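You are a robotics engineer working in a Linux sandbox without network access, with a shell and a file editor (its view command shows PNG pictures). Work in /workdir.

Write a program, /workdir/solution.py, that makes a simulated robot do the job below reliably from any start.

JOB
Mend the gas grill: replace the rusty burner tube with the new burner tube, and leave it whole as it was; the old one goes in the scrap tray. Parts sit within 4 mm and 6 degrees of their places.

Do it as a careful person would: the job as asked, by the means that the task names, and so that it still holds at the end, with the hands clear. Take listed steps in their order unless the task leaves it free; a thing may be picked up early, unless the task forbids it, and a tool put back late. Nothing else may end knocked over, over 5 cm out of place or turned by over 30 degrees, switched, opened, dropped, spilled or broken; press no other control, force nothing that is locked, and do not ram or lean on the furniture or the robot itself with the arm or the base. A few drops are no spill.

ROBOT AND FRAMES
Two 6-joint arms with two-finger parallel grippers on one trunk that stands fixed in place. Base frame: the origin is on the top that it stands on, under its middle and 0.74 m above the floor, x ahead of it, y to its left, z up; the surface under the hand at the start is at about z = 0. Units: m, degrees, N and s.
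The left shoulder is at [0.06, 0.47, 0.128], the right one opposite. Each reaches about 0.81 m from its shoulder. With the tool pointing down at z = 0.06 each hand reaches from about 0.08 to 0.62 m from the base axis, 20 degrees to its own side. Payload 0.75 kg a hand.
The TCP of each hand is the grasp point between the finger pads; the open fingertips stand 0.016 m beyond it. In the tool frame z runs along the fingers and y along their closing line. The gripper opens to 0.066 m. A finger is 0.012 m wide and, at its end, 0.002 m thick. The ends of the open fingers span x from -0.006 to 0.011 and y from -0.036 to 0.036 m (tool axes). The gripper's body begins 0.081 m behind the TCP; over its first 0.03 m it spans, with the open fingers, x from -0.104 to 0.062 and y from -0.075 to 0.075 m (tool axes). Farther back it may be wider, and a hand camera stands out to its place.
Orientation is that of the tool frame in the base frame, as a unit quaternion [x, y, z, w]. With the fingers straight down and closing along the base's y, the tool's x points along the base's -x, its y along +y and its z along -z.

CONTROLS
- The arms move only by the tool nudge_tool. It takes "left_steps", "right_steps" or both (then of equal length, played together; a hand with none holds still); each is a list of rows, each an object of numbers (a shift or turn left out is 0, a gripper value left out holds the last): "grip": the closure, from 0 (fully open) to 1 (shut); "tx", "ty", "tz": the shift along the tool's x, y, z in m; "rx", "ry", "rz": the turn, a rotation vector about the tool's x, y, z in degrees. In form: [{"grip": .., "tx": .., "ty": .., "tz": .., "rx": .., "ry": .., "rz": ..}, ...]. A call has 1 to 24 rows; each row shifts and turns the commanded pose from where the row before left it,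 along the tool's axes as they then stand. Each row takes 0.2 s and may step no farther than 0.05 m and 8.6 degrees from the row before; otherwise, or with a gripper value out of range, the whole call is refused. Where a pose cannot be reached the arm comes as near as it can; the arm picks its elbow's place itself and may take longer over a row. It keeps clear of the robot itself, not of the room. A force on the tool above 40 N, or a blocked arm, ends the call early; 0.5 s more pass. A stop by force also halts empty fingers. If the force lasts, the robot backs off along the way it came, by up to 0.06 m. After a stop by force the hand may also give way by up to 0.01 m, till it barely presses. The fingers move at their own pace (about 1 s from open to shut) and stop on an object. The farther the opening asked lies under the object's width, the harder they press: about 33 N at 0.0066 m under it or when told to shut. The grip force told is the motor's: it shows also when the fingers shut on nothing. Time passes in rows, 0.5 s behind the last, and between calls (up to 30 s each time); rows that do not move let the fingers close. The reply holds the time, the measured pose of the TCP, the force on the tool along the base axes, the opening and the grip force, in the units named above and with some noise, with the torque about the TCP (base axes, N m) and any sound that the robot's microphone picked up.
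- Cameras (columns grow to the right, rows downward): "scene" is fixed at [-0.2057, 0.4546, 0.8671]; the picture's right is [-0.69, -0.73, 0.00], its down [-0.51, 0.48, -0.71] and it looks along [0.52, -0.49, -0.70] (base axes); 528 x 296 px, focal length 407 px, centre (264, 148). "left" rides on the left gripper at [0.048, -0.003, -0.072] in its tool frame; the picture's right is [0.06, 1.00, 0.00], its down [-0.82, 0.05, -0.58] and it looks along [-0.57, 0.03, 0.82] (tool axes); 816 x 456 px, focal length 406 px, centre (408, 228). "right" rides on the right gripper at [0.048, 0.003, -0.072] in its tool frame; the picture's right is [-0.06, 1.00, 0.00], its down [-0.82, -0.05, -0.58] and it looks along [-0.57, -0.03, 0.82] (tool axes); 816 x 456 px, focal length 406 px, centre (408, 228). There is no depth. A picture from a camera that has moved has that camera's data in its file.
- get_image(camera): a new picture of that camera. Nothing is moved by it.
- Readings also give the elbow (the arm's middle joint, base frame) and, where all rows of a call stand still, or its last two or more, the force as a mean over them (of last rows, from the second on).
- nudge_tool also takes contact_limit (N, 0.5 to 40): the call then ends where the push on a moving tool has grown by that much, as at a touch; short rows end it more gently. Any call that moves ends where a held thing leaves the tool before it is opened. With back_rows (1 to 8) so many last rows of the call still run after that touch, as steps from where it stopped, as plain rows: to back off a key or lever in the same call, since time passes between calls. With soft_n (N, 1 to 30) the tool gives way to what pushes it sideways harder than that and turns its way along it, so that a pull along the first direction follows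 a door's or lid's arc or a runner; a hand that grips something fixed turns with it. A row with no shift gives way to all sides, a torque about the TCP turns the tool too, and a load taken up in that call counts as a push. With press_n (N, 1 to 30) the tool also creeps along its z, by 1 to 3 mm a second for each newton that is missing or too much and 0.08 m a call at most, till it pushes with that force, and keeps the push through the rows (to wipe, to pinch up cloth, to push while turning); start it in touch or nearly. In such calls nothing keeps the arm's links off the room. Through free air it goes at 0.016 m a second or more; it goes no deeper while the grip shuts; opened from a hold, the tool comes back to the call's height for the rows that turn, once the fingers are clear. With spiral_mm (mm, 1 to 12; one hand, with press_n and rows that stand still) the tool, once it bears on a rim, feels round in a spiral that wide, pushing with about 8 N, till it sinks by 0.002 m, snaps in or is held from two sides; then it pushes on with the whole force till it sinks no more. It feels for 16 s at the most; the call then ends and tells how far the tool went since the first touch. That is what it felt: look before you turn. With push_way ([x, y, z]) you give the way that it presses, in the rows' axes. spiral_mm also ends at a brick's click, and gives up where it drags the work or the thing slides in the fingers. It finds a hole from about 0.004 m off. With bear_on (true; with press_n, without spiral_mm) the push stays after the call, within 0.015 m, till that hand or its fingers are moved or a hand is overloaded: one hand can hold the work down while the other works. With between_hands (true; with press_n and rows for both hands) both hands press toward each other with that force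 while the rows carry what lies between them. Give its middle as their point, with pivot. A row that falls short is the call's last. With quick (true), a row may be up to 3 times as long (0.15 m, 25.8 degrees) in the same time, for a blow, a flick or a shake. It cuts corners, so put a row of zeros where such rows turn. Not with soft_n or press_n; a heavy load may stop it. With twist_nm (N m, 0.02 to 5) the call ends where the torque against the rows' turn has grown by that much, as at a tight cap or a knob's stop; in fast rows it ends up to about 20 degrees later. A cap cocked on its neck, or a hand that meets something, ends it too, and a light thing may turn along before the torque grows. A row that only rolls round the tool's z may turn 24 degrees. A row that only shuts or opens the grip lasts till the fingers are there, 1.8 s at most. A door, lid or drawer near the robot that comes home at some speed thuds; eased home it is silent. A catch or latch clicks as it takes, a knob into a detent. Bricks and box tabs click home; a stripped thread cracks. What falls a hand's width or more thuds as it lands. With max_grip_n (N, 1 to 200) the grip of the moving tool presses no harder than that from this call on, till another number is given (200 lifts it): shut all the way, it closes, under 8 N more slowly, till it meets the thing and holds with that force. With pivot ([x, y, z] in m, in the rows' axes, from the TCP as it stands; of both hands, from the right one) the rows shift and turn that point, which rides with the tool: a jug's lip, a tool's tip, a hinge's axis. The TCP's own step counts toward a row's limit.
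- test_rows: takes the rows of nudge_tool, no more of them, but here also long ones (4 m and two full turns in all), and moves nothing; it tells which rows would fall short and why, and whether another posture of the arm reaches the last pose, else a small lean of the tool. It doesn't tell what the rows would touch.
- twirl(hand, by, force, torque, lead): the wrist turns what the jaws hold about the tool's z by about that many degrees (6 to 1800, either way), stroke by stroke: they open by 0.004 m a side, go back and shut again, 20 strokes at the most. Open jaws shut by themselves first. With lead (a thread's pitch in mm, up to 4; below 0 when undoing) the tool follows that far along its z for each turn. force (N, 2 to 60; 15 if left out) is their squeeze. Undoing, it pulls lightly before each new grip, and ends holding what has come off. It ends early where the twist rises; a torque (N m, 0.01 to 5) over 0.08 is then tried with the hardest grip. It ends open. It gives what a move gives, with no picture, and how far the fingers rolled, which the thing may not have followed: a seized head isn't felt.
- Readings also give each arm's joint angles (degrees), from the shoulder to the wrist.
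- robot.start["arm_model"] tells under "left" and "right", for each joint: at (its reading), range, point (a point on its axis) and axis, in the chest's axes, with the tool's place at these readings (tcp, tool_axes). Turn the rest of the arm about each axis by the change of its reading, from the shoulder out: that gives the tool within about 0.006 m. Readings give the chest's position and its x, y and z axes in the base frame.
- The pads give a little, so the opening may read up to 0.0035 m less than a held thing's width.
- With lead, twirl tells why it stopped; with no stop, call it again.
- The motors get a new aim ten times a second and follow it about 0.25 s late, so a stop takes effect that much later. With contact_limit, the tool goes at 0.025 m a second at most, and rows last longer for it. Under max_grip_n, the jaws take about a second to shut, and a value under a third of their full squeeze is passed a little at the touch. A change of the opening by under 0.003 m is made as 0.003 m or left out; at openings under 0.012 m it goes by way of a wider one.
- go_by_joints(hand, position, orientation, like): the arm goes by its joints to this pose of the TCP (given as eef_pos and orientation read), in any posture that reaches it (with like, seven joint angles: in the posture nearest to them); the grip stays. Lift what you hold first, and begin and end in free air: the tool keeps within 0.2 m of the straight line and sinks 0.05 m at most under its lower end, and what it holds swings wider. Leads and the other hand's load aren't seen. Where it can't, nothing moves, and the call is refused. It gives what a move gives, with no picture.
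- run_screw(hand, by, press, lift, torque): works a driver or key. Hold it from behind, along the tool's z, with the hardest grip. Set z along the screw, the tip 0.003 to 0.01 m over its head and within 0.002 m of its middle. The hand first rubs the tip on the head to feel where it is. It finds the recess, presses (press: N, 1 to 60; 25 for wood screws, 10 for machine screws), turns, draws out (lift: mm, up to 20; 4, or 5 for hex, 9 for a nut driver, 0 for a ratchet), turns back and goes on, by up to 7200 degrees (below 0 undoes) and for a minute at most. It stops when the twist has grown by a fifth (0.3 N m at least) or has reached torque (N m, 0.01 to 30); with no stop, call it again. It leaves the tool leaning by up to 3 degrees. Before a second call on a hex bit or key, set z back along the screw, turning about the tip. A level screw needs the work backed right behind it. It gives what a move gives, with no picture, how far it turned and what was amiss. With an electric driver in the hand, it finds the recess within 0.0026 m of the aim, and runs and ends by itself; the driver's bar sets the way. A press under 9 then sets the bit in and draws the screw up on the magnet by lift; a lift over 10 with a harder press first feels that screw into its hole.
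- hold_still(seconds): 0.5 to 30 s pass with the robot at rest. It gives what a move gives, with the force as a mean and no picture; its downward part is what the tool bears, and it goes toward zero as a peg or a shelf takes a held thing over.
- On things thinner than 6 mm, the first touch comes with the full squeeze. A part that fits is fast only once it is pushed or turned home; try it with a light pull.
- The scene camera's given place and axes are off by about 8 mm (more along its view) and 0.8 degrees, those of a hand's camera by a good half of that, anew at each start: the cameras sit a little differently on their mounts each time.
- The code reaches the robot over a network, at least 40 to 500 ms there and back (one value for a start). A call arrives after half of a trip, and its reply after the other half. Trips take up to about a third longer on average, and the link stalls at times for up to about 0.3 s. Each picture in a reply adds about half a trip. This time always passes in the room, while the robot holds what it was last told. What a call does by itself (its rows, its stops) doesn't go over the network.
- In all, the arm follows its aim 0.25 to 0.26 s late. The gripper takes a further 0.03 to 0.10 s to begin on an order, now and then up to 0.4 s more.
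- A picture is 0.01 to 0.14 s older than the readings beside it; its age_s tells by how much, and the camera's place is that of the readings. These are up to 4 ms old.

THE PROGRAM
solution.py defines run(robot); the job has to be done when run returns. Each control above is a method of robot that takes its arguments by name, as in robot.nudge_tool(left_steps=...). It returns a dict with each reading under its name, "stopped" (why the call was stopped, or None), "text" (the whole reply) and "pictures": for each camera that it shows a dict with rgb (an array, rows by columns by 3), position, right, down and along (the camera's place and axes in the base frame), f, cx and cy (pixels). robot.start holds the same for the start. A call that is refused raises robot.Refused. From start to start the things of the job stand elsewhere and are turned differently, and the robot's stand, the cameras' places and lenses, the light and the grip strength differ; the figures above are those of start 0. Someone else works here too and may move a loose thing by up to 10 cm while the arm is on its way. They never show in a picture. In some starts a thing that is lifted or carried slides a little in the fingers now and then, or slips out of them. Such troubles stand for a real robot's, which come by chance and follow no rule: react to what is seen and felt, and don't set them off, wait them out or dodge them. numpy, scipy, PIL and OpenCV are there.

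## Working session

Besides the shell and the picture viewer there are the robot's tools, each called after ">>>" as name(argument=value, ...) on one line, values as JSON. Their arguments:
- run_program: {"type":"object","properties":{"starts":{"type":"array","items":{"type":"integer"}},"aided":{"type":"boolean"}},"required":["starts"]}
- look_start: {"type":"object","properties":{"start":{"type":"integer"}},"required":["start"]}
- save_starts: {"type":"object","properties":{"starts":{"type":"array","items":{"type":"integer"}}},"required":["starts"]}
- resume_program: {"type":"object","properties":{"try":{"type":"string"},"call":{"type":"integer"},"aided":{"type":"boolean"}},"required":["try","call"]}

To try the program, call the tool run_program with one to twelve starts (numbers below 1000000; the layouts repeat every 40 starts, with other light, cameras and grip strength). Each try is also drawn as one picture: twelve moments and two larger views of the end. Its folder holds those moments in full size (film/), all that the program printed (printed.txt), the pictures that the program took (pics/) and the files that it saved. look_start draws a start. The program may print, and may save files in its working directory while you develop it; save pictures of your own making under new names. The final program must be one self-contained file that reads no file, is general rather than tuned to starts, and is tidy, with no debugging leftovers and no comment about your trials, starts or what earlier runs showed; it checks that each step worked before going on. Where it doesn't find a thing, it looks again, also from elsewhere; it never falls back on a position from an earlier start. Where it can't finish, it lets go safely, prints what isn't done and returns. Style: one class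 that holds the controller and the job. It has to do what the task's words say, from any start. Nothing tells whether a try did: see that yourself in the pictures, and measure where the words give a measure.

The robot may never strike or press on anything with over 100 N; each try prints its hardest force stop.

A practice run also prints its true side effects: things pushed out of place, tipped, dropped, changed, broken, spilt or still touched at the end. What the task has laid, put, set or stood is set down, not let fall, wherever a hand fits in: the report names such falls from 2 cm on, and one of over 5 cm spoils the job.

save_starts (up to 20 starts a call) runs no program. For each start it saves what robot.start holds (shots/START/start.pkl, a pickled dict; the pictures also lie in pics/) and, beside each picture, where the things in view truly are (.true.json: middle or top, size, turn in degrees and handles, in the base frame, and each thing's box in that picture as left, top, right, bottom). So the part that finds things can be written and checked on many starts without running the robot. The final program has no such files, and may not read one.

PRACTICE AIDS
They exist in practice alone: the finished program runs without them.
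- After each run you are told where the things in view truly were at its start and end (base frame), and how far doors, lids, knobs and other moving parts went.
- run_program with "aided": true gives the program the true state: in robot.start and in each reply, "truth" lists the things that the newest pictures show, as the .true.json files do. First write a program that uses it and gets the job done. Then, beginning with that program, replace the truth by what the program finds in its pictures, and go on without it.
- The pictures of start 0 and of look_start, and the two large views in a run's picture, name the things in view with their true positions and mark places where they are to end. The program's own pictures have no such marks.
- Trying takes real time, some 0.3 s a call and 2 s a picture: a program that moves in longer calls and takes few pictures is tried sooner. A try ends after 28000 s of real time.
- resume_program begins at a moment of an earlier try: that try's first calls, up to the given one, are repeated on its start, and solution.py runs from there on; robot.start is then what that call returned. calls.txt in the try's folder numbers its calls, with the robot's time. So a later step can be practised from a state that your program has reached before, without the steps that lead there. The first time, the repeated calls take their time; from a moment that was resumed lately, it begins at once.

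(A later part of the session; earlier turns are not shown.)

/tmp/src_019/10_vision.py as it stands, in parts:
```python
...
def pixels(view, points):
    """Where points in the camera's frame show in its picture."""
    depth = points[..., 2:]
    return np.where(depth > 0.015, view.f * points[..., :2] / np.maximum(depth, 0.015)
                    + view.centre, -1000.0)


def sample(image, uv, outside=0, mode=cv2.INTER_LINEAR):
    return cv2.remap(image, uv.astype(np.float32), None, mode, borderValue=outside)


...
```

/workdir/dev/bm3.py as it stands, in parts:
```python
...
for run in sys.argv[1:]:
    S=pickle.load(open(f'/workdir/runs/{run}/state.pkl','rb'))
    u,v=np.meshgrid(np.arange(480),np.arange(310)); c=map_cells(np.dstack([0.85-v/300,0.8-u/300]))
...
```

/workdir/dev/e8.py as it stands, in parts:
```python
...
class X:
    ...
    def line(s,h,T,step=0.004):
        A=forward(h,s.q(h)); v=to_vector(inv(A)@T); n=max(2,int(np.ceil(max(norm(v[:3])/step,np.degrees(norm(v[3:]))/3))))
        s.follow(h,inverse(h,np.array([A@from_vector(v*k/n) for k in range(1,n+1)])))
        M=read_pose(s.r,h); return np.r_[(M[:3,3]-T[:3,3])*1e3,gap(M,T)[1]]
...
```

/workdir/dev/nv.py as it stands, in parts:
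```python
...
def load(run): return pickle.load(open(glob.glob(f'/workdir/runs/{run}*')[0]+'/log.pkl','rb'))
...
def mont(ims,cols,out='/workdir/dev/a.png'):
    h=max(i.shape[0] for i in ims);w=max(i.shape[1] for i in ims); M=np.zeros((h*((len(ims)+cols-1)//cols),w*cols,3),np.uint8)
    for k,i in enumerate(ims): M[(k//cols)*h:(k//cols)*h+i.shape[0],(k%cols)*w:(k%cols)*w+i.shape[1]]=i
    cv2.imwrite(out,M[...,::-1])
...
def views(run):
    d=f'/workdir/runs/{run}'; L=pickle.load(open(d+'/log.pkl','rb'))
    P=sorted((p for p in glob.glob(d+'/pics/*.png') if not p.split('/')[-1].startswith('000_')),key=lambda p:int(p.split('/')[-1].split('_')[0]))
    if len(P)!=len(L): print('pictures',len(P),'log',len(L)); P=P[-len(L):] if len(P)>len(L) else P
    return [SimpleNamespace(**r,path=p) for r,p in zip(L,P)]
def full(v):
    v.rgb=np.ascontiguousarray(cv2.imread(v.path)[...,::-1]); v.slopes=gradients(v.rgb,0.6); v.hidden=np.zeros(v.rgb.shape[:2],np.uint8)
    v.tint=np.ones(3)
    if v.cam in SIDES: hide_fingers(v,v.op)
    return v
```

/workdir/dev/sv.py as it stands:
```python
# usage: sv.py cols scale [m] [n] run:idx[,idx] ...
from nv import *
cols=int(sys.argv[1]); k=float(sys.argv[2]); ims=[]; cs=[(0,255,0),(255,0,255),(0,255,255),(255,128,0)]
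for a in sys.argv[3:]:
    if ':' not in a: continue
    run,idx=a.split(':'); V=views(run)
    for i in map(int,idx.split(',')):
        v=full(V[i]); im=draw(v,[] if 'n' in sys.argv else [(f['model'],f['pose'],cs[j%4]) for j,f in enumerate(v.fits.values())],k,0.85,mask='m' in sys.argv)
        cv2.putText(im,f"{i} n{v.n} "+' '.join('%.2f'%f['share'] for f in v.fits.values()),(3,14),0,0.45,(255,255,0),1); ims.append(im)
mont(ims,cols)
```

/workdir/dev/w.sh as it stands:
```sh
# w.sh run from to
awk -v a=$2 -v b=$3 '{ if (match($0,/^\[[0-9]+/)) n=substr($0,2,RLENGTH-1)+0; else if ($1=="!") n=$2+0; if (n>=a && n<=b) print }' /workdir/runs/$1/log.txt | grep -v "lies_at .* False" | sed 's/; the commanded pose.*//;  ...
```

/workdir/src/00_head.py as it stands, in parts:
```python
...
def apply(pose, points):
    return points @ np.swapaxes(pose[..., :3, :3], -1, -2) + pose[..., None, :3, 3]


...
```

```bash
cd /workdir/dev && cat nv.py | head -60; python sv.py 1 1.6 n 021_start111:24,31; bash w.sh 021_start111 285 330 230
```

```text
import pickle,glob,json,time,sys
exec(compile(''.join(open(_f).read() for _f in sorted(glob.glob('/workdir/src/*.py'))),'src','exec'))
np.set_printoptions(suppress=True,linewidth=200,precision=2)
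def load(run): return pickle.load(open(glob.glob(f'/workdir/runs/{run}*')[0]+'/log.pkl','rb'))
def shot(s): return pickle.load(open(f'/workdir/shots/{s}/start.pkl','rb'))
def truth(s):
    th={}
    for c in ['scene','left','right']:
        for t in json.load(open(f'/workdir/shots/{s}/pics/000_{c}.true.json'))['things']:
            if 'centre' in t: th[(t['name'],tuple(t['centre']))]=t
    return list(th.values())
def thing(tr,name,f=lambda t:True):
    t=[t for t in tr if t['name']==name and 'centre' in t and f(t)]
    if not t: return None
    t=t[0]; T=flat(*t['centre'][:2],t['yaw'],t['centre'][2]-t['size'][2]/2)
    return T@shift(y=0.018) if name=='gas grill' else T
def draw(view,items,k=1,gam=1,flip=True,mask=False):
    im=(255*(view.rgb/255.)**gam).astype(np.uint8)
    if mask: im=im.copy(); im[view.hidden>0,2]=160
    im=cv2.resize(im,None,fx=k,fy=k,interpolation=cv2.INTER_CUBIC if k>=1 else cv2.INTER_AREA).copy()
    for S,T,col in items:
        P,n,ok=outline_in(view,S,T)
        for p in pixels(view,P)[ok]:
            if np.abs(p).max()<3000: cv2.circle(im,(int(round((p[0]+.5)*k-.5)),int(round((p[1]+.5)*k-.5))),1,col,-1)
    return np.ascontiguousarray(im[::-1,::-1]) if flip and view.rgb.shape[1]>600 else im
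def mont(ims,cols,out='/workdir/dev/a.png'):
    h=max(i.shape[0] for i in ims);w=max(i.shape[1] for i in ims); M=np.zeros((h*((len(ims)+cols-1)//cols),w*cols,3),np.uint8)
    for k,i in enumerate(ims): M[(k//cols)*h:(k//cols)*h+i.shape[0],(k%cols)*w:(k%cols)*w+i.shape[1]]=i
    cv2.imwrite(out,M[...,::-1])
def dif(A,B):
    v=to_vector(inv(A)@B); return np.r_[v[:3]*1e3,np.degrees(v[3:])]
def views(run):
    d=f'/workdir/runs/{run}'; L=pickle.load(open(d+'/log.pkl','rb'))
    P=sorted((p for p in glob.glob(d+'/pics/*.png') if not p.split('/')[-1].startswith('000_')),key=lambda p:int(p.split('/')[-1].split('_')[0]))
    if len(P)!=len(L): print('pictures',len(P),'log',len(L)); P=P[-len(L):] if len(P)>len(L) else P
    return [SimpleNamespace(**r,path=p) for r,p in zip(L,P)]
def full(v):
    v.rgb=np.ascontiguousarray(cv2.imread(v.path)[...,::-1]); v.slopes=gradients(v.rgb,0.6); v.hidden=np.zeros(v.rgb.shape[:2],np.uint8)
    v.tint=np.ones(3)
    if v.cam in SIDES: hide_fingers(v,v.op)
    return v
[286 v63] settle 2 [1.3 0.4 0.9] 0.34
[287 v63] settle 1 [ 0.4 0.8 -0.6] 0.20
[288 v63] grip True 0.78/92 op 0.0483
[289 v64] in hand 0.84/78 op 0.0483 slide [ 0.2 0.2 1.4 0.2 -0.6 -0.1] skew 0.0 at (0.439 0.577 -0.001 yaw -89 tilt 0.4) F [0.6 0.1 5.2] TRUE err [ 5.6 -0.4 -1.2] yaw -0 tilt 0
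[293 v65] in hand 0.77/66 op 0.0473 slide [ 0.1 1.3 1.2 2.6 -0.2 0.2] skew 0.0 at (0.438 0.579 0.144 yaw -89 tilt 2.0) F [ 0.7 0.1 -6. ] TRUE err [ 5.8 -0.2 -1.1] yaw -1 tilt 2
[295 v65] settle 2 [-0.1 -1.8 1. ] 0.27
[298 v66] in hand 0.73/62 op 0.0473 slide [-0. -0.1 0.1 0. 0.1 -0.1] skew 0.0 at [-3.4 1.1 33. 0.5 2.2 -0.8] F [-2.8 3.1 -4.7] TRUE err [-1.3 -0.5 1.2] yaw -1 tilt 2
[298 v66] grill_stays True 0.73/62 0.42/8 [-0.4 0.1 -0.7 -0. 0.1 0.1]
[300 v66] settle 2 [ 0.6 -0.4 -0.7] 0.14
[302 v67] in hand 0.74/63 op 0.0473 slide [-0. 0. -0.1 0. -0.1 0. ] skew 0.0 at [-1.9 0.2 28.2 -0.3 0.3 0.1] F [ 0.4 -0.8 -2.8] TRUE err [-1.9 -0.8 0.4] yaw -1 tilt 0
[302 v67] tip_in
[305 v67] settle 3 [ 0.6 -0.2 1.8] 0.18
[308 v67] settle 3 [-0. 0.6 -0.6] 0.28
[309 v67] touch miss(grill axes) [ 0.3 -0.6 9.6] [ 0.4 -0.7 -0.5] F [-5.2 -3.1 3.4]
[310 v67] touch miss(grill axes) [3.1 0. 5.6] [ 0.4 -0.8 -0.2] F [ 4.6 1.7 -0.6]
[311 v67] touch miss(grill axes) [ 4. -1.8 1.7] [ 0.1 -0.4 -0.1] F [ 6. 2.6 -1. ]
[312 v67] touch miss(grill axes) [ 3.8 -0. 2. ] [ 0.2 -0.4 -0.1] F [ 9.5 6.1 -3.1]
[313 v67] touch miss(grill axes) [3.1 1.6 3.6] [ 0.4 -0.6 -0.2] F [11.4 7.1 -2.6]
[314 v67] touch miss(grill axes) [2.4 3.6 5. ] [ 0.8 -0.8 -0.2] F [11.1 9.7 -2.3]
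[315 v67] touch miss(grill axes) [ 4.5 -0.6 4.3] [ 0.8 -0.9 -0.5] F [ 1.3 -0.2 -2.1]
[315 v67] seat True
[316 v67] touch miss(grill axes) [ 0.4 -0.7 -0.3] [-0.3 0. -0. ] F [ 0.8 0.7 -2.8]
[320 v68] recognise grate True 0.61/51 (0.352 0.190 0.129 yaw -81 tilt 2.5) [-81.5 -24.2 21.9 0.5 4.4 1.4] TRUE err [-31.7 23. 64.9] yaw -0 tilt 28
[320 v68] PLAN grate seat -> seat left 0.2 (-0 p8 r0 y0) (0.390 0.117 0.107 yaw -82 tilt 1.4)
[323 v69] recognise grate False 0.43/104 
[326 v70] search_grill 0.98/78 0.80/243 [0. 0. 0. 0. 0. 0.] [-1.2 -0.8 -0.4 -0.4 0.6 -0. ]
[329 v71] recognise grate False 0.83/144 
```

View /workdir/dev/a.png

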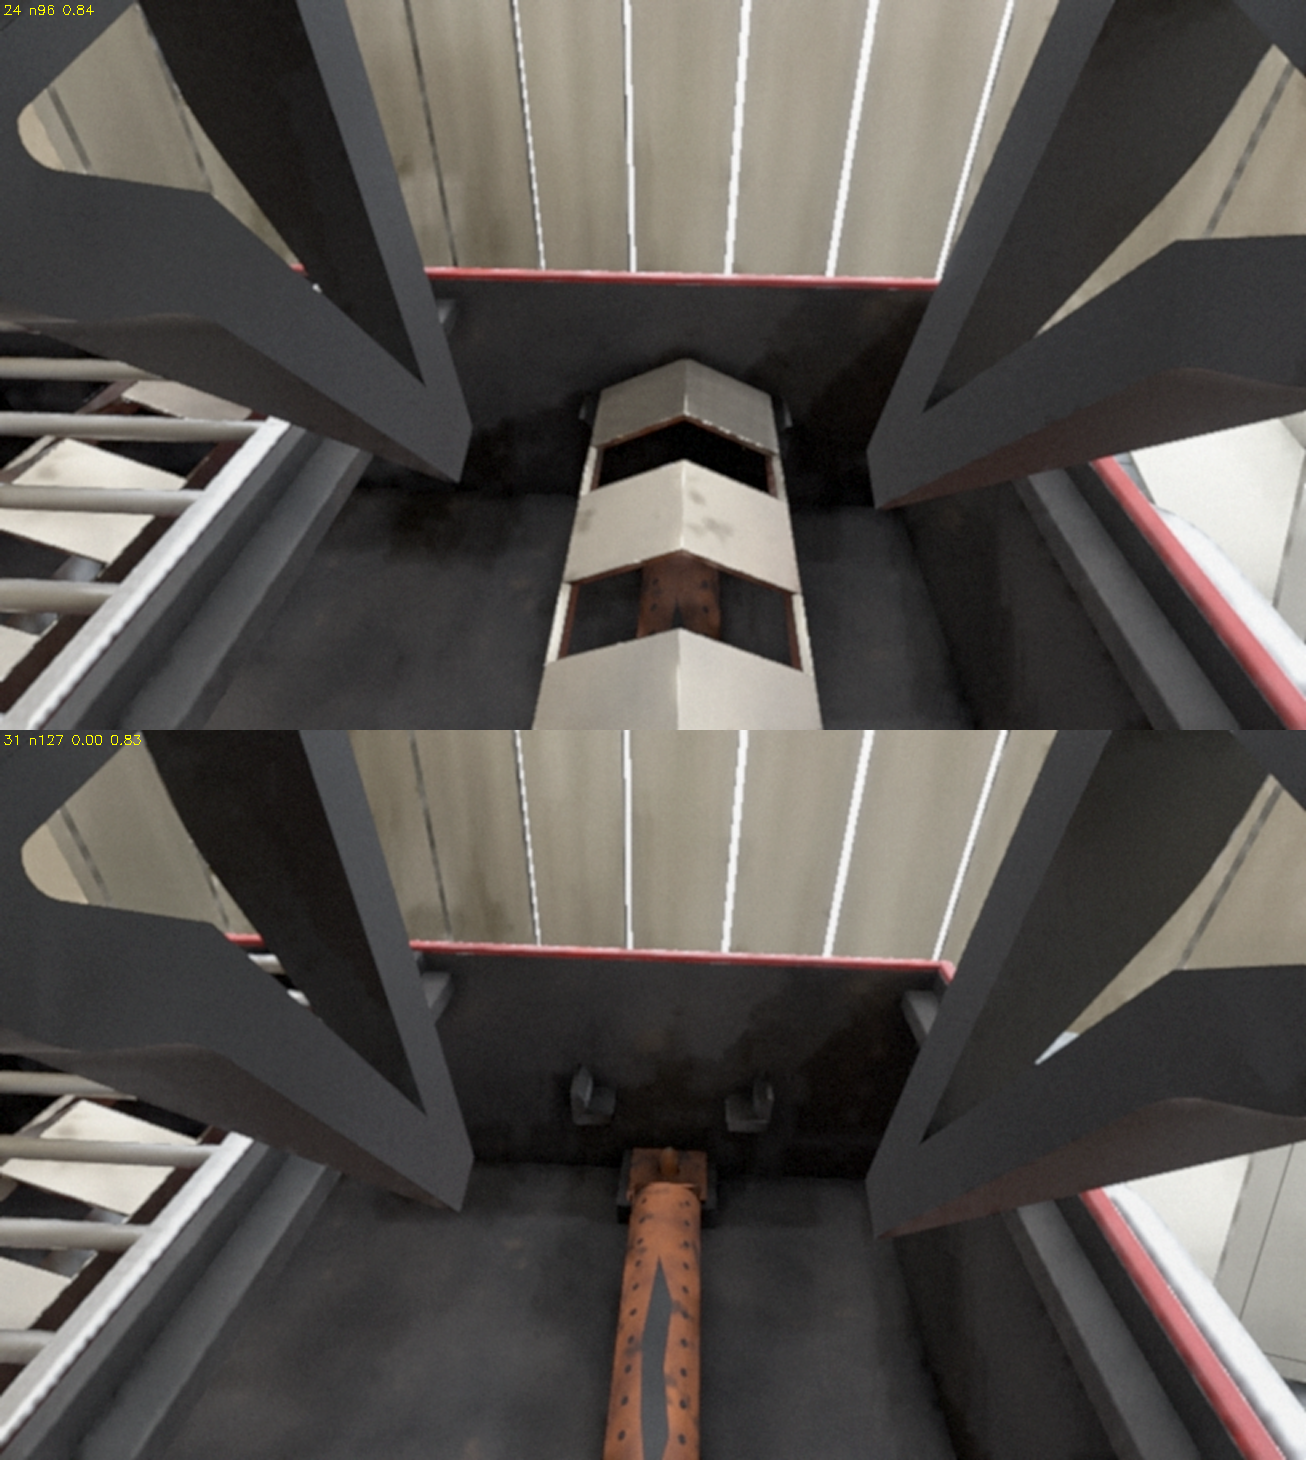

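```bash
cd /workdir/dev && cat > l1.py <<'E'
from nv import *
run=sys.argv[1]; V=views(run); S=pickle.load(open(f'/workdir/runs/{run}/state.pkl','rb')); G=S['grill']
ims=[]
for i in map(int,sys.argv[2].split(',')):
    v=full(V[i])
    x,y=np.meshgrid(np.arange(-0.02,0.18,0.00025),np.arange(-0.13,0.13,0.001))
    P=np.dstack([x,y,0*x+0.119]); uv=pixels(v,apply(inv(v.pose)@G,P))
    im=(255*(sample(v.rgb,uv)/255.)**0.6).astype(np.uint8).copy()
    for k in range(-2,18):
        c=int((k*0.01+0.02)/0.00025); cv2.line(im,(c,0),(c,8),(255,255,0),1); cv2.putText(im,str(k*10),(c-8,20),0,0.35,(255,255,0),1)
    print(i,(inv(G)@v.pose)[:3,3])
    ims.append(im)
mont(ims,1)
E
python l1.py 021_start111 23,24,30,31
```

```text
23 [-0.43  0.11  0.25]
24 [ 0.08 -0.06  0.22]
30 [-0.07 -0.23  0.22]
31 [ 0.09 -0.07  0.22]
```

View /workdir/dev/a.png

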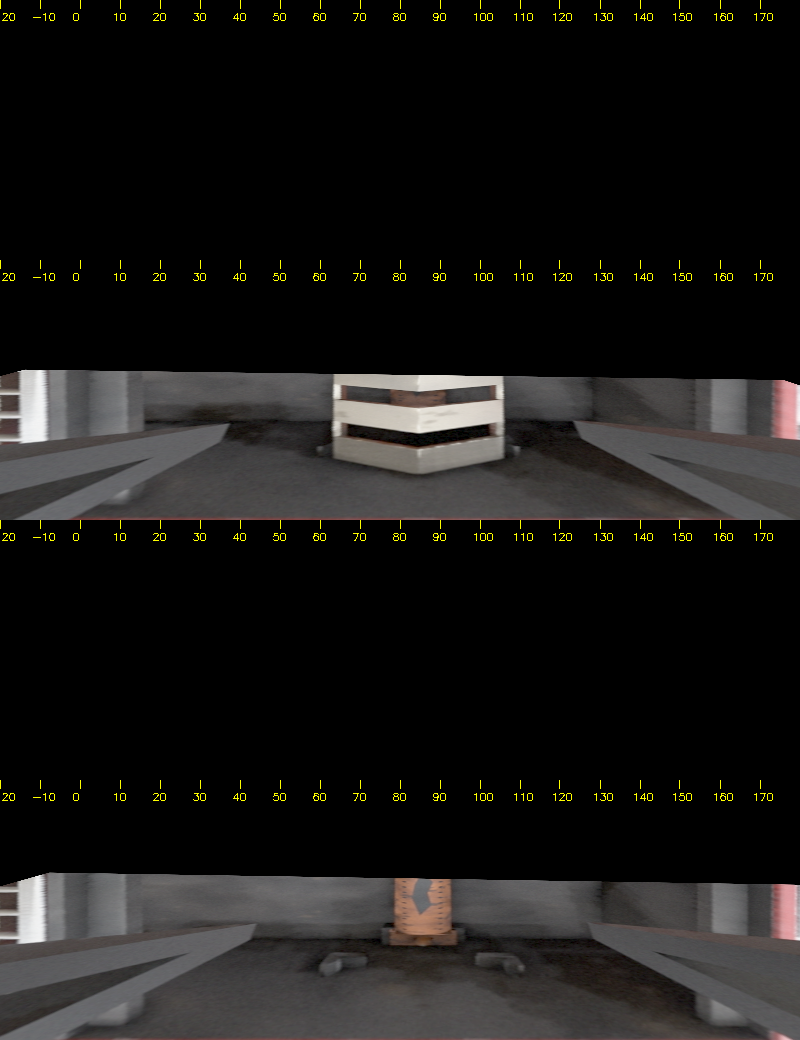

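```bash
cd /workdir/runs && ls | awk -F_ '{print $1}' | uniq -c | tr '\n' ' '; for d in 01[2-9]*; do [ -f $d/log.txt ] && echo "$d $(tail -1 $d/log.txt | cut -c1-260)"; done
```

```text
      1 002       1 004       1 005       1 006       1 007       1 008       1 009       3 010       1 011       1 012       4 013       1 014       1 015       1 016       2 017      12 018      12 019      12 020      12 021       1 022       1 023       1 024 019_start40 DONE calls 297 views 65 t 552.7 real 540 cpu 39 | 263:tip, 277:tip
019_start42 DONE calls 343 views 77 t 682.7 real 679 cpu 56 | 326:tip
019_start45 DONE calls 552 views 125 t 1314.2 real 1153 cpu 99 | !111:left hand out of reach, , !114:left hand out of reach, , !117:left hand out of reach, , !118:left hand out of reach, , !121:left hand out of reach, , !124:left hand out of reach, , !129:stopped in row 2
019_start49 DONE calls 377 views 88 t 709.6 real 715 cpu 46 | 235:noseat new, 359:tip
019_start53 FAIL Stuck('the grate is nowhere to be seen') calls 540 views 123 t 1031.1 real 949 cpu 73 | !170:stopped in row 11 (right, 348:tip, 358:tip, 366:tip, 372:blind gra, !374:stopped in row 6 (left h, 375:blind gra, 375:noseat gra, !377:stopped in row 10 (left , 4
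019_start57 DONE calls 538 views 114 t 1058.7 real 948 cpu 68 | 378:tip, 388:blind gra, 388:noseat gra, 392:blind gra, 395:blind gra, 433:tip, 448:tip, 457:tip, 465:tip, 475:noseat gra, 523:tip
019_start58 DONE calls 356 views 77 t 786.4 real 739 cpu 55 | 340:tip
019_start62 DONE calls 360 views 81 t 760.8 real 702 cpu 53 | 147:tray?, !179:stopped in row 13 (right, 263:nogrip hea, 336:tip, 346:tip
019_start65 DONE calls 554 views 117 t 1174.9 real 985 cpu 65 | 265:unseen new, 317:nogrip gra, 352:tip, 368:tip, 379:tip, 389:tip, 400:noseat gra, 449:tip, 459:tip, 474:tip, 483:tip, 492:noseat gra, 538:tip
019_start69 FAIL Stuck('no arm can bring the grate to the seat') calls 250 views 58 t 466.7 real 483 cpu 44 | 240:nogrip gra
019_start72 DONE calls 416 views 94 t 828.0 real 802 cpu 78 | 258:unseen new, 261:unseen new, 328:tip, 341:tip, 351:noseat gra, !353:stopped in row 13 (left , 358:unseen gra, 399:tip
019_start74 DONE calls 309 views 70 t 668.2 real 639 cpu 45 | 290:tip
```

```bash
cd /workdir/runs && for d in 02[01]*; do echo "== $d"; grep -B1 -A22 "tip_in" $d/log.txt | grep -E "in hand|recognise grate" | sed 's/  */ /g; s/slide.*skew//; s/F \[[^]]*\]//' | cut -c1-170; done
```

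```text
== 020_start100
[258 v60] in hand 0.84/73 op 0.0484  0.0 at [-0.9 -1.4 30.2 -0.1 0.2 0.1]  TRUE err [-3.7 -0.8 1.2] yaw -1 tilt 0
[271 v61] recognise grate True 0.93/118 (0.262 -0.054 0.108 yaw -105 tilt 0.3) [-0.6 -2.6 -1.9 -0.3 0.4 0.1] TRUE err [-2.7 0.4 1.2] yaw -0 tilt 0
== 020_start103
[263 v60] in hand 0.82/81 op 0.0485  0.0 at [-1. 1.6 33.4 0.4 0. -0.1]  TRUE err [-3.2 -4.9 0.5] yaw -0 tilt 0
[276 v61] recognise grate True 0.86/122 (0.325 -0.079 0.107 yaw -78 tilt 0.4) [-0.9 0.3 -1.4 -0.2 -0.4 -0. ] TRUE err [-3.8 -5.7 0.4] yaw -0 tilt 0
== 020_start104
[387 v88] in hand 0.78/70 op 0.0484  0.0 at [ 0.1 1. 30.5 -0.1 -0.1 -0.2]  TRUE err [-4.9 1. 1. ] yaw -0 tilt 0
[407 v89] recognise grate True 0.89/117 (0.462 0.136 0.113 yaw -57 tilt 2.2) [2.3 2. 0.1 2. 1.3 0.2] TRUE err [-3.5 -0.4 0.6] yaw -1 tilt 2
[410 v90] recognise grate True 0.88/111 (0.462 0.136 0.112 yaw -57 tilt 2.1) [-0. 0. -0.5 -0. 0.1 -0.1] TRUE err [-3.5 -0.4 0.1] yaw -1 tilt 2
[413 v91] recognise grate True 0.84/101 (0.462 0.136 0.112 yaw -57 tilt 2.2) [ 0.1 -0.2 0.1 0. -0. -0. ] TRUE err [-3.6 -0.5 0.2] yaw -1 tilt 2
[419 v92] in hand 0.79/75 op 0.0484  0.0 at [2.6 2.2 4.7 2.1 0.6 0.2]  TRUE err [-3.7 -1. 0.2] yaw -1 tilt 2
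[422 v93] in hand 0.85/79 op 0.0484  0.0 at [ 0.8 4.7 36.9 1.9 1. 0.3]  TRUE err [-3.6 -0.9 0.4] yaw -1 tilt 2
[426 v94] in hand 0.85/80 op 0.0484  0.0 at [ 0.8 1.3 37.6 -0. -0.1 -0.3]  TRUE err [-3.4 -0.4 0.2] yaw -0 tilt 1
[430 v95] in hand 0.85/79 op 0.0484  0.0 at [-1.3 0.9 29. -0.1 -0.1 -0. ]  TRUE err [-3.8 -1. 0.5] yaw -0 tilt 1
[445 v96] recognise grate True 0.88/110 (0.461 0.135 0.108 yaw -57 tilt 0.3) [-0.8 1.5 -0.9 0. 0.6 -0. ] TRUE err [-3.2 -0.6 0.7] yaw -1 tilt 0
== 020_start84
[281 v63] in hand 0.78/65 op 0.0484  0.0 at [ 1.1 -1. 31.9 0. -0.4 -0. ]  TRUE err [-7.3 3.9 0.5] yaw 1 tilt 1
[293 v64] recognise grate True 0.83/107 (0.424 -0.012 0.108 yaw -66 tilt 0.2) [ 0.3 -0.1 -6. 0.1 0.7 0.3] TRUE err [-7.4 3.1 0.9] yaw 1 tilt 0
== 020_start86
[255 v60] in hand 0.77/69 op 0.0483  0.0 at [ 0.8 0.5 27.2 -0. 0.2 0.1]  TRUE err [ 2.5 -2.3 0.4] yaw 0 tilt 0
[268 v61] recognise grate True 0.84/117 (0.258 -0.064 0.108 yaw -115 tilt 0.6) [-0.7 0.6 -0.6 -0.1 -0.1 -0.1] TRUE err [ 2.2 -2. 0.5] yaw 0 tilt 0
== 020_start88
[302 v65] in hand 0.76/72 op 0.0471  0.0 at [-0.5 2. 29. -0. 0.1 0.2]  TRUE err [5.5 3.6 0.7] yaw 0 tilt 1
[318 v66] recognise grate True 0.78/93 (0.400 0.020 0.112 yaw -125 tilt 2.3) [-1.2 -0.2 -4.8 0.9 0.2 1.2] TRUE err [ 5.3 3.8 -0.3] yaw 0 tilt 2
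[324 v67] recognise grate True 0.81/106 (0.399 0.017 0.112 yaw -124 tilt 2.4) [ 3.7 0.3 -0.1 0.4 1.2 0.1] TRUE err [ 3.3 0.5 -0.4] yaw 1 tilt 2
[327 v68] recognise grate True 0.78/102 (0.398 0.017 0.112 yaw -124 tilt 2.4) [ 0.6 -0.4 0. 0.1 0.2 0.1] TRUE err [ 2.6 0.2 -0.4] yaw 1 tilt 2
[334 v69] in hand 0.67/66 op 0.0484  0.0 at [5.1 2.8 4.1 2.8 1. 1.4]  TRUE err [ 2.1 0.5 -0.2] yaw 1 tilt 2
[337 v70] in hand 0.75/73 op 0.0484  0.0 at [ 8. 4.3 35.3 3.2 1.2 1. ]  TRUE err [2. 0.6 0. ] yaw 0 tilt 3
[341 v71] in hand 0.70/68 op 0.0484  0.0 at [ 1.3 -0.3 39.1 0. -0.2 -0.2]  TRUE err [ 2.7 -0.3 -0.2] yaw -0 tilt 2
[345 v72] in hand 0.73/71 op 0.0484  0.0 at [ 0.7 0.1 27.9 0.3 -0.3 0.3]  TRUE err [ 2.2 0.9 -0.4] yaw 0 tilt 2
[366 v73] recognise grate True 0.83/116 (0.394 0.022 0.107 yaw -126 tilt 0.4) [-1.6 0.7 -3.3 0.7 0.9 -0.1] TRUE err [3.3 1.2 0.3] yaw 0 tilt 0
== 020_start91
[260 v60] in hand 0.74/71 op 0.0484  0.0 at [ 1.6 -1.5 31.2 0. -0.2 -0.3]  TRUE err [-0.1 0. 1. ] yaw -0 tilt 0
[275 v61] recognise grate True 0.81/104 (0.293 0.038 0.108 yaw -95 tilt 0.8) [ 1.1 0.4 -1.5 -0.1 -0. -0.3] TRUE err [0.2 0.6 1. ] yaw 0 tilt 0
== 020_start92
[269 v60] in hand 0.82/74 op 0.0484  0.0 at [-1.1 2.1 29.3 0.2 -0.3 0.1]  TRUE err [1. 0.7 0.7] yaw -0 tilt 1
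[284 v61] recognise grate True 0.85/112 (0.311 0.079 0.112 yaw -118 tilt 2.2) [-1.3 2. 0.9 2.1 0.9 -0.1] TRUE err [ 0.6 0.3 -0. ] yaw -0 tilt 2
[287 v62] recognise grate True 0.85/116 (0.311 0.079 0.112 yaw -118 tilt 2.2) [ 0.1 0. -0.1 -0. 0.2 -0.1] TRUE err [ 0.6 0.1 -0.1] yaw -0 tilt 2
[290 v63] recognise grate True 0.82/99 (0.311 0.078 0.112 yaw -118 tilt 2.1) [ 0.3 0.2 0.1 -0. 0.4 -0. ] TRUE err [ 0.6 -0.3 0. ] yaw -0 tilt 2
[296 v64] in hand 0.81/72 op 0.0484  0.0 at [-1.7 4.3 4.6 2.2 0.2 0.3]  TRUE err [1.7 1. 0. ] yaw -0 tilt 2
[299 v65] in hand 0.80/72 op 0.0484  0.0 at [-4.9 5.8 39.5 1.4 0.5 0.3]  TRUE err [1.9 1.5 0.9] yaw -0 tilt 2
[303 v66] in hand 0.84/75 op 0.0484  0.0 at [-1. 1.3 39.1 -0.1 0.1 -0.2]  TRUE err [1.4 1.1 0.5] yaw 1 tilt 0
[307 v67] in hand 0.81/73 op 0.0484  0.0 at [-1.8 1.5 30. -0.3 -0.2 -0.1]  TRUE err [1.9 1.6 0.3] yaw -0 tilt 0
[318 v68] recognise grate True 0.83/113 (0.307 0.079 0.108 yaw -118 tilt 0.2) [ 0.5 1.7 -0.3 0. 0.7 -0.2] TRUE err [ 1. -1.2 0.5] yaw -0 tilt 0
== 020_start94
[343 v77] in hand 0.81/75 op 0.0485  0.0 at [ 1.5 -1.3 31.5 -0.1 -0.3 -0.2]  TRUE err [-4. 3.9 0.6] yaw 1 tilt 0
[358 v78] recognise grate True 0.85/111 (0.413 0.158 0.113 yaw -69 tilt 2.1) [-0.2 -1.9 1.1 -2.5 0.3 -0. ] TRUE err [-3.5 5.9 1. ] yaw 1 tilt 2
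[361 v79] recognise grate True 0.88/115 (0.413 0.158 0.113 yaw -69 tilt 2.3) [ 0.2 0.1 -0.3 -0.1 -0.3 -0.1] TRUE err [-3.3 5.8 0.7] yaw 1 tilt 2
[364 v80] recognise grate True 0.84/102 (0.413 0.158 0.113 yaw -69 tilt 2.2) [-0.4 -0.5 0.2 -0. 0.2 0.1] TRUE err [-3.9 6. 0.9] yaw 1 tilt 2
[371 v81] in hand 0.77/71 op 0.0485  0.0 at [-1.9 -4.6 4.3 -2.4 -0.3 -0.3]  TRUE err [-3.9 5.1 0.5] yaw 1 tilt 2
[374 v82] in hand 0.79/72 op 0.0485  0.0 at [-2.4 -5.5 40. -2.6 0.3 -0. ]  TRUE err [-3.9 5. 1.2] yaw 1 tilt 3
[378 v83] in hand 0.78/72 op 0.0485  0.0 at [ 1. -0.6 41.1 -0.2 -0.2 -0.2]  TRUE err [-3.5 4.6 1.3] yaw 1 tilt 0
[383 v84] in hand 0.77/71 op 0.0485  0.0 at [ 1.9 -0.7 29.5 -0. -0.3 -0.2]  TRUE err [-3.3 4.8 0.6] yaw 1 tilt 0
[397 v85] recognise grate True 0.86/116 (0.417 0.159 0.108 yaw -69 tilt 0.4) [ 0.4 -1.5 0.4 -0. -0.5 -0.2] TRUE err [-3.8 4.9 1.2] yaw 1 tilt 0
== 020_start95
[331 v76] in hand 0.84/69 op 0.0484  0.0 at [-0.3 0.5 30.2 0.2 -0.2 -0.4]  TRUE err [-5.5 2. 0.7] yaw -0 tilt 2
[346 v77] recognise grate True 0.91/112 (0.448 0.162 0.108 yaw -55 tilt 0.3) [ 1.5 1.2 -0.9 -0.1 -1.2 0. ] TRUE err [-5.1 0.9 0.8] yaw 0 tilt 0
== 020_start96
[270 v60] in hand 0.80/75 op 0.0483  0.0 at [-1.7 -0.8 31.3 -0.1 0.4 -0.1]  TRUE err [ 0.4 -2. 0.5] yaw 0 tilt 0
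[289 v61] recognise grate True 0.91/125 (0.290 0.030 0.107 yaw -131 tilt 0.1) [-3.7 -1.4 -0.4 -0. -0. 0.1] TRUE err [ 1.7 -0. 0.1] yaw 0 tilt 0
== 020_start99
[288 v62] in hand 0.76/64 op 0.0483  0.0 at [ 0.9 0.9 31.2 0.3 -0.7 -0. ]  TRUE err [ 3.9 3.1 -0.2] yaw 0 tilt 1
[302 v63] recognise grate True 0.79/96 (0.429 0.038 0.107 yaw -51 tilt 0.8) [-1.1 0.4 -0.8 0.2 0.1 0.1] TRUE err [3.4 2.9 0.4] yaw 1 tilt 0
== 021_start106
[339 v78] in hand 0.80/80 op 0.0483  0.0 at [ 1.4 -0.7 30.9 -0.2 -0.2 0.1]  TRUE err [7.9 4.9 0. ] yaw -0 tilt 1
[357 v79] recognise grate True 0.92/133 (0.351 0.147 0.108 yaw -105 tilt 0.3) [ 5.7 -1. -0.9 -0.3 -0.6 -0.5] TRUE err [6.7 0.4 0.7] yaw -1 tilt 0
== 021_start107
[376 v87] in hand 0.87/75 op 0.0484  0.0 at [ 0.1 -2.2 31.5 -0.1 0. -0.1]  TRUE err [3. 5.3 1.4] yaw 0 tilt 0
[392 v88] recognise grate True 0.89/123 (0.330 0.109 0.108 yaw -114 tilt 0.5) [ 0.1 -1.8 -1.7 -0.5 0.3 0. ] TRUE err [2.7 5.8 1. ] yaw 1 tilt 0
== 021_start108
[287 v60] in hand 0.80/69 op 0.0484  0.0 at [-0.7 2.8 29.9 0.4 -0. -0.3]  TRUE err [ 5.5 -3.2 1.6] yaw -0 tilt 1
[309 v61] recognise grate True 0.86/109 (0.335 0.041 0.109 yaw -85 tilt 0.3) [-3.1 -0.1 -3.1 -0.8 -0.5 -0.2] TRUE err [ 5.2 -1.6 1.7] yaw 0 tilt 0
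== 021_start109
[284 v65] in hand 0.80/74 op 0.0480  0.0 at [-1.1 -0.2 29.5 -0.1 0.2 -0.2]  TRUE err [ 2.6 -2.6 0.7] yaw -1 tilt 0
[301 v66] recognise grate True 0.89/108 (0.345 -0.126 0.107 yaw -111 tilt 0.3) [-1.4 0. -3.9 -0.5 -1. -0.5] TRUE err [ 2.1 -2.3 0.3] yaw -1 tilt 0
== 021_start110
[270 v62] in hand 0.85/74 op 0.0485  0.0 at [-1.3 -1. 32.3 0.2 -0.1 0. ]  TRUE err [-6.3 2.4 0.7] yaw 0 tilt 1
[289 v63] recognise grate True 0.82/108 (0.339 0.063 0.112 yaw -125 tilt 2.5) [-3. -2. -0.9 -3.1 1.1 -0.3] TRUE err [-5.4 3.3 0.2] yaw 0 tilt 2
[292 v64] recognise grate True 0.84/111 (0.339 0.063 0.112 yaw -125 tilt 2.6) [ 0.2 0.1 -0.1 -0. 0.1 -0.1] TRUE err [-5.5 3. 0. ] yaw 0 tilt 2
[295 v65] recognise grate True 0.82/96 (0.339 0.064 0.112 yaw -125 tilt 2.7) [-0.6 -0.1 -0.1 -0.1 -0.2 -0.1] TRUE err [-5.2 3.6 -0.1] yaw 0 tilt 2
[301 v66] in hand 0.78/70 op 0.0483  0.0 at [ 0.4 -2.4 4.2 -2.2 0.1 -1.1]  TRUE err [-4.6 5.2 -0.4] yaw 0 tilt 2
[304 v67] in hand 0.80/69 op 0.0478  0.0 at [-2.3 -4.5 41.9 -4.7 0.4 -0.3]  TRUE err [-3.9 5.9 0.2] yaw -0 tilt 5
[309 v68] in hand 0.78/67 op 0.0478  0.0 at [-1.6 -2.1 38.3 -0.1 -0.1 0.2]  TRUE err [-3.9 5.4 0.7] yaw 0 tilt 0
[314 v69] in hand 0.78/66 op 0.0478  0.0 at [-0.5 -0.7 31.5 0.2 -0.1 -0.2]  TRUE err [-4.5 5.6 -0.1] yaw 0 tilt 0
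[327 v70] recognise grate True 0.80/103 (0.342 0.063 0.107 yaw -124 tilt 0.5) [ 0.8 -1.2 -4.2 -0.6 0.9 0.4] TRUE err [-5.2 2.9 0.4] yaw 0 tilt 0
== 021_start111
[302 v67] in hand 0.74/63 op 0.0473  0.0 at [-1.9 0.2 28.2 -0.3 0.3 0.1]  TRUE err [-1.9 -0.8 0.4] yaw -1 tilt 0
[320 v68] recognise grate True 0.61/51 (0.352 0.190 0.129 yaw -81 tilt 2.5) [-81.5 -24.2 21.9 0.5 4.4 1.4] TRUE err [-31.7 23. 64.9] yaw -0 tilt 28
[323 v69] recognise grate False 0.43/104 
[329 v71] recognise grate False 0.83/144 
[332 v72] recognise grate False 0.82/182 
[336 v73] recognise grate False 0.89/124 
[341 v74] recognise grate False 0.40/78 
[344 v75] recognise grate False 0.36/43 
[347 v76] recognise grate False 0.00/0 
== 021_start113
[269 v62] in hand 0.80/68 op 0.0485  0.0 at [ 1.2 -0.1 29.2 -0.1 0.2 0. ]  TRUE err [ 4. -3.2 -0.3] yaw 0 tilt 1
[286 v63] recognise grate True 0.87/108 (0.277 -0.013 0.108 yaw -99 tilt 0.5) [-0.5 0. -2.8 -0.6 -0.9 -0.6] TRUE err [ 3.5 -1. 0.5] yaw 0 tilt 0
== 021_start115
[277 v62] in hand 0.80/69 op 0.0483  0.0 at [ 0.9 0.4 29.6 0.2 0. 0.3]  TRUE err [-0.7 -0.7 0.4] yaw -1 tilt 1
[296 v63] recognise grate True 0.81/99 (0.263 0.016 0.112 yaw -132 tilt 2.5) [ 0.7 -0.3 -1.1 2.7 -1.3 1. ] TRUE err [-1.6 -1.5 -0.1] yaw -1 tilt 2
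[299 v64] recognise grate True 0.82/100 (0.263 0.016 0.112 yaw -132 tilt 2.5) [ 0. 0. -0.1 0. 0. 0.1] TRUE err [-1.6 -1.5 -0.3] yaw -1 tilt 2
[302 v65] recognise grate True 0.81/93 (0.263 0.016 0.112 yaw -132 tilt 2.5) [ 0.3 0.1 0.2 0.1 0. -0. ] TRUE err [-1.7 -1.7 -0.1] yaw -1 tilt 2
[307 v66] in hand 0.84/74 op 0.0483  0.0 at [-2.3 9. 3.7 2.1 -0.3 0.3]  TRUE err [-2.1 -1.9 -0.4] yaw -1 tilt 2
[310 v67] in hand 0.81/69 op 0.0483  0.0 at [-1.6 8.2 37.2 1.9 -0.8 0.5]  TRUE err [-2.3 -1.8 0. ] yaw -1 tilt 2
[319 v69] in hand 0.81/70 op 0.0483  0.0 at [-0.2 -0.2 31.1 -0.2 0.2 -0.1]  TRUE err [-2.3 -1.5 -0.1] yaw -0 tilt 0
[334 v70] recognise grate True 0.89/111 (0.254 0.022 0.107 yaw -132 tilt 0.5) [-1.4 -0.5 -4. 0.2 -0.7 0.4] TRUE err [-0.7 -1.7 -0.1] yaw -0 tilt 0
== 021_start116
[286 v63] in hand 0.81/66 op 0.0485  0.0 at [ 0. 1.2 31.7 -0.1 0.2 0. ]  TRUE err [ 1.5 -2.3 0.1] yaw -0 tilt 0
[304 v64] recognise grate True 0.86/104 (0.259 -0.059 0.107 yaw -135 tilt 0.3) [ 0.4 0.7 -2.4 0.3 -0.8 0.4] TRUE err [ 1.7 -2.3 0.3] yaw 0 tilt 0
== 021_start117
[260 v60] in hand 0.83/73 op 0.0485  0.0 at [-1.4 1.5 32. 0.1 -0.3 -0.3]  TRUE err [ 5.8 -2.5 1. ] yaw -0 tilt 0
[278 v61] recognise grate True 0.92/118 (0.281 -0.020 0.108 yaw -118 tilt 0.3) [ 0. 1.5 -1.2 -0.2 -0. -0.2] TRUE err [ 4.7 -2.5 0.5] yaw -1 tilt 0
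== 021_start118
[282 v63] in hand 0.78/80 op 0.0485  0.0 at [ 0.4 -1.1 28.2 0. -0.3 -0.4]  TRUE err [1.6 3.4 1.1] yaw -0 tilt 0
[301 v64] recognise grate True 0.83/123 (0.420 0.026 0.108 yaw -59 tilt 0.2) [ 1.6 -0.3 -3.3 -0. 0.6 0.3] TRUE err [2.3 3.3 1.1] yaw -0 tilt 0
== 021_start119
[265 v60] in hand 0.86/72 op 0.0483  0.0 at [ 0.8 -2.1 32.1 -0.3 -0.2 -0.1]  TRUE err [-2.9 0.2 0.9] yaw -0 tilt 0
[284 v61] recognise grate True 0.94/112 (0.340 -0.000 0.108 yaw -59 tilt 0.2) [ 0.8 -0.8 -1.9 0.2 0.3 -0.4] TRUE err [-3.2 0.7 0.9] yaw -0 tilt 0
```

```bash
cd /workdir/dev && python sv.py 2 1 n 021_start111:67 021_start106:78 021_start115:62 020_start94:77 020_start88:65 021_start119:60
```

```text
(no output)
```

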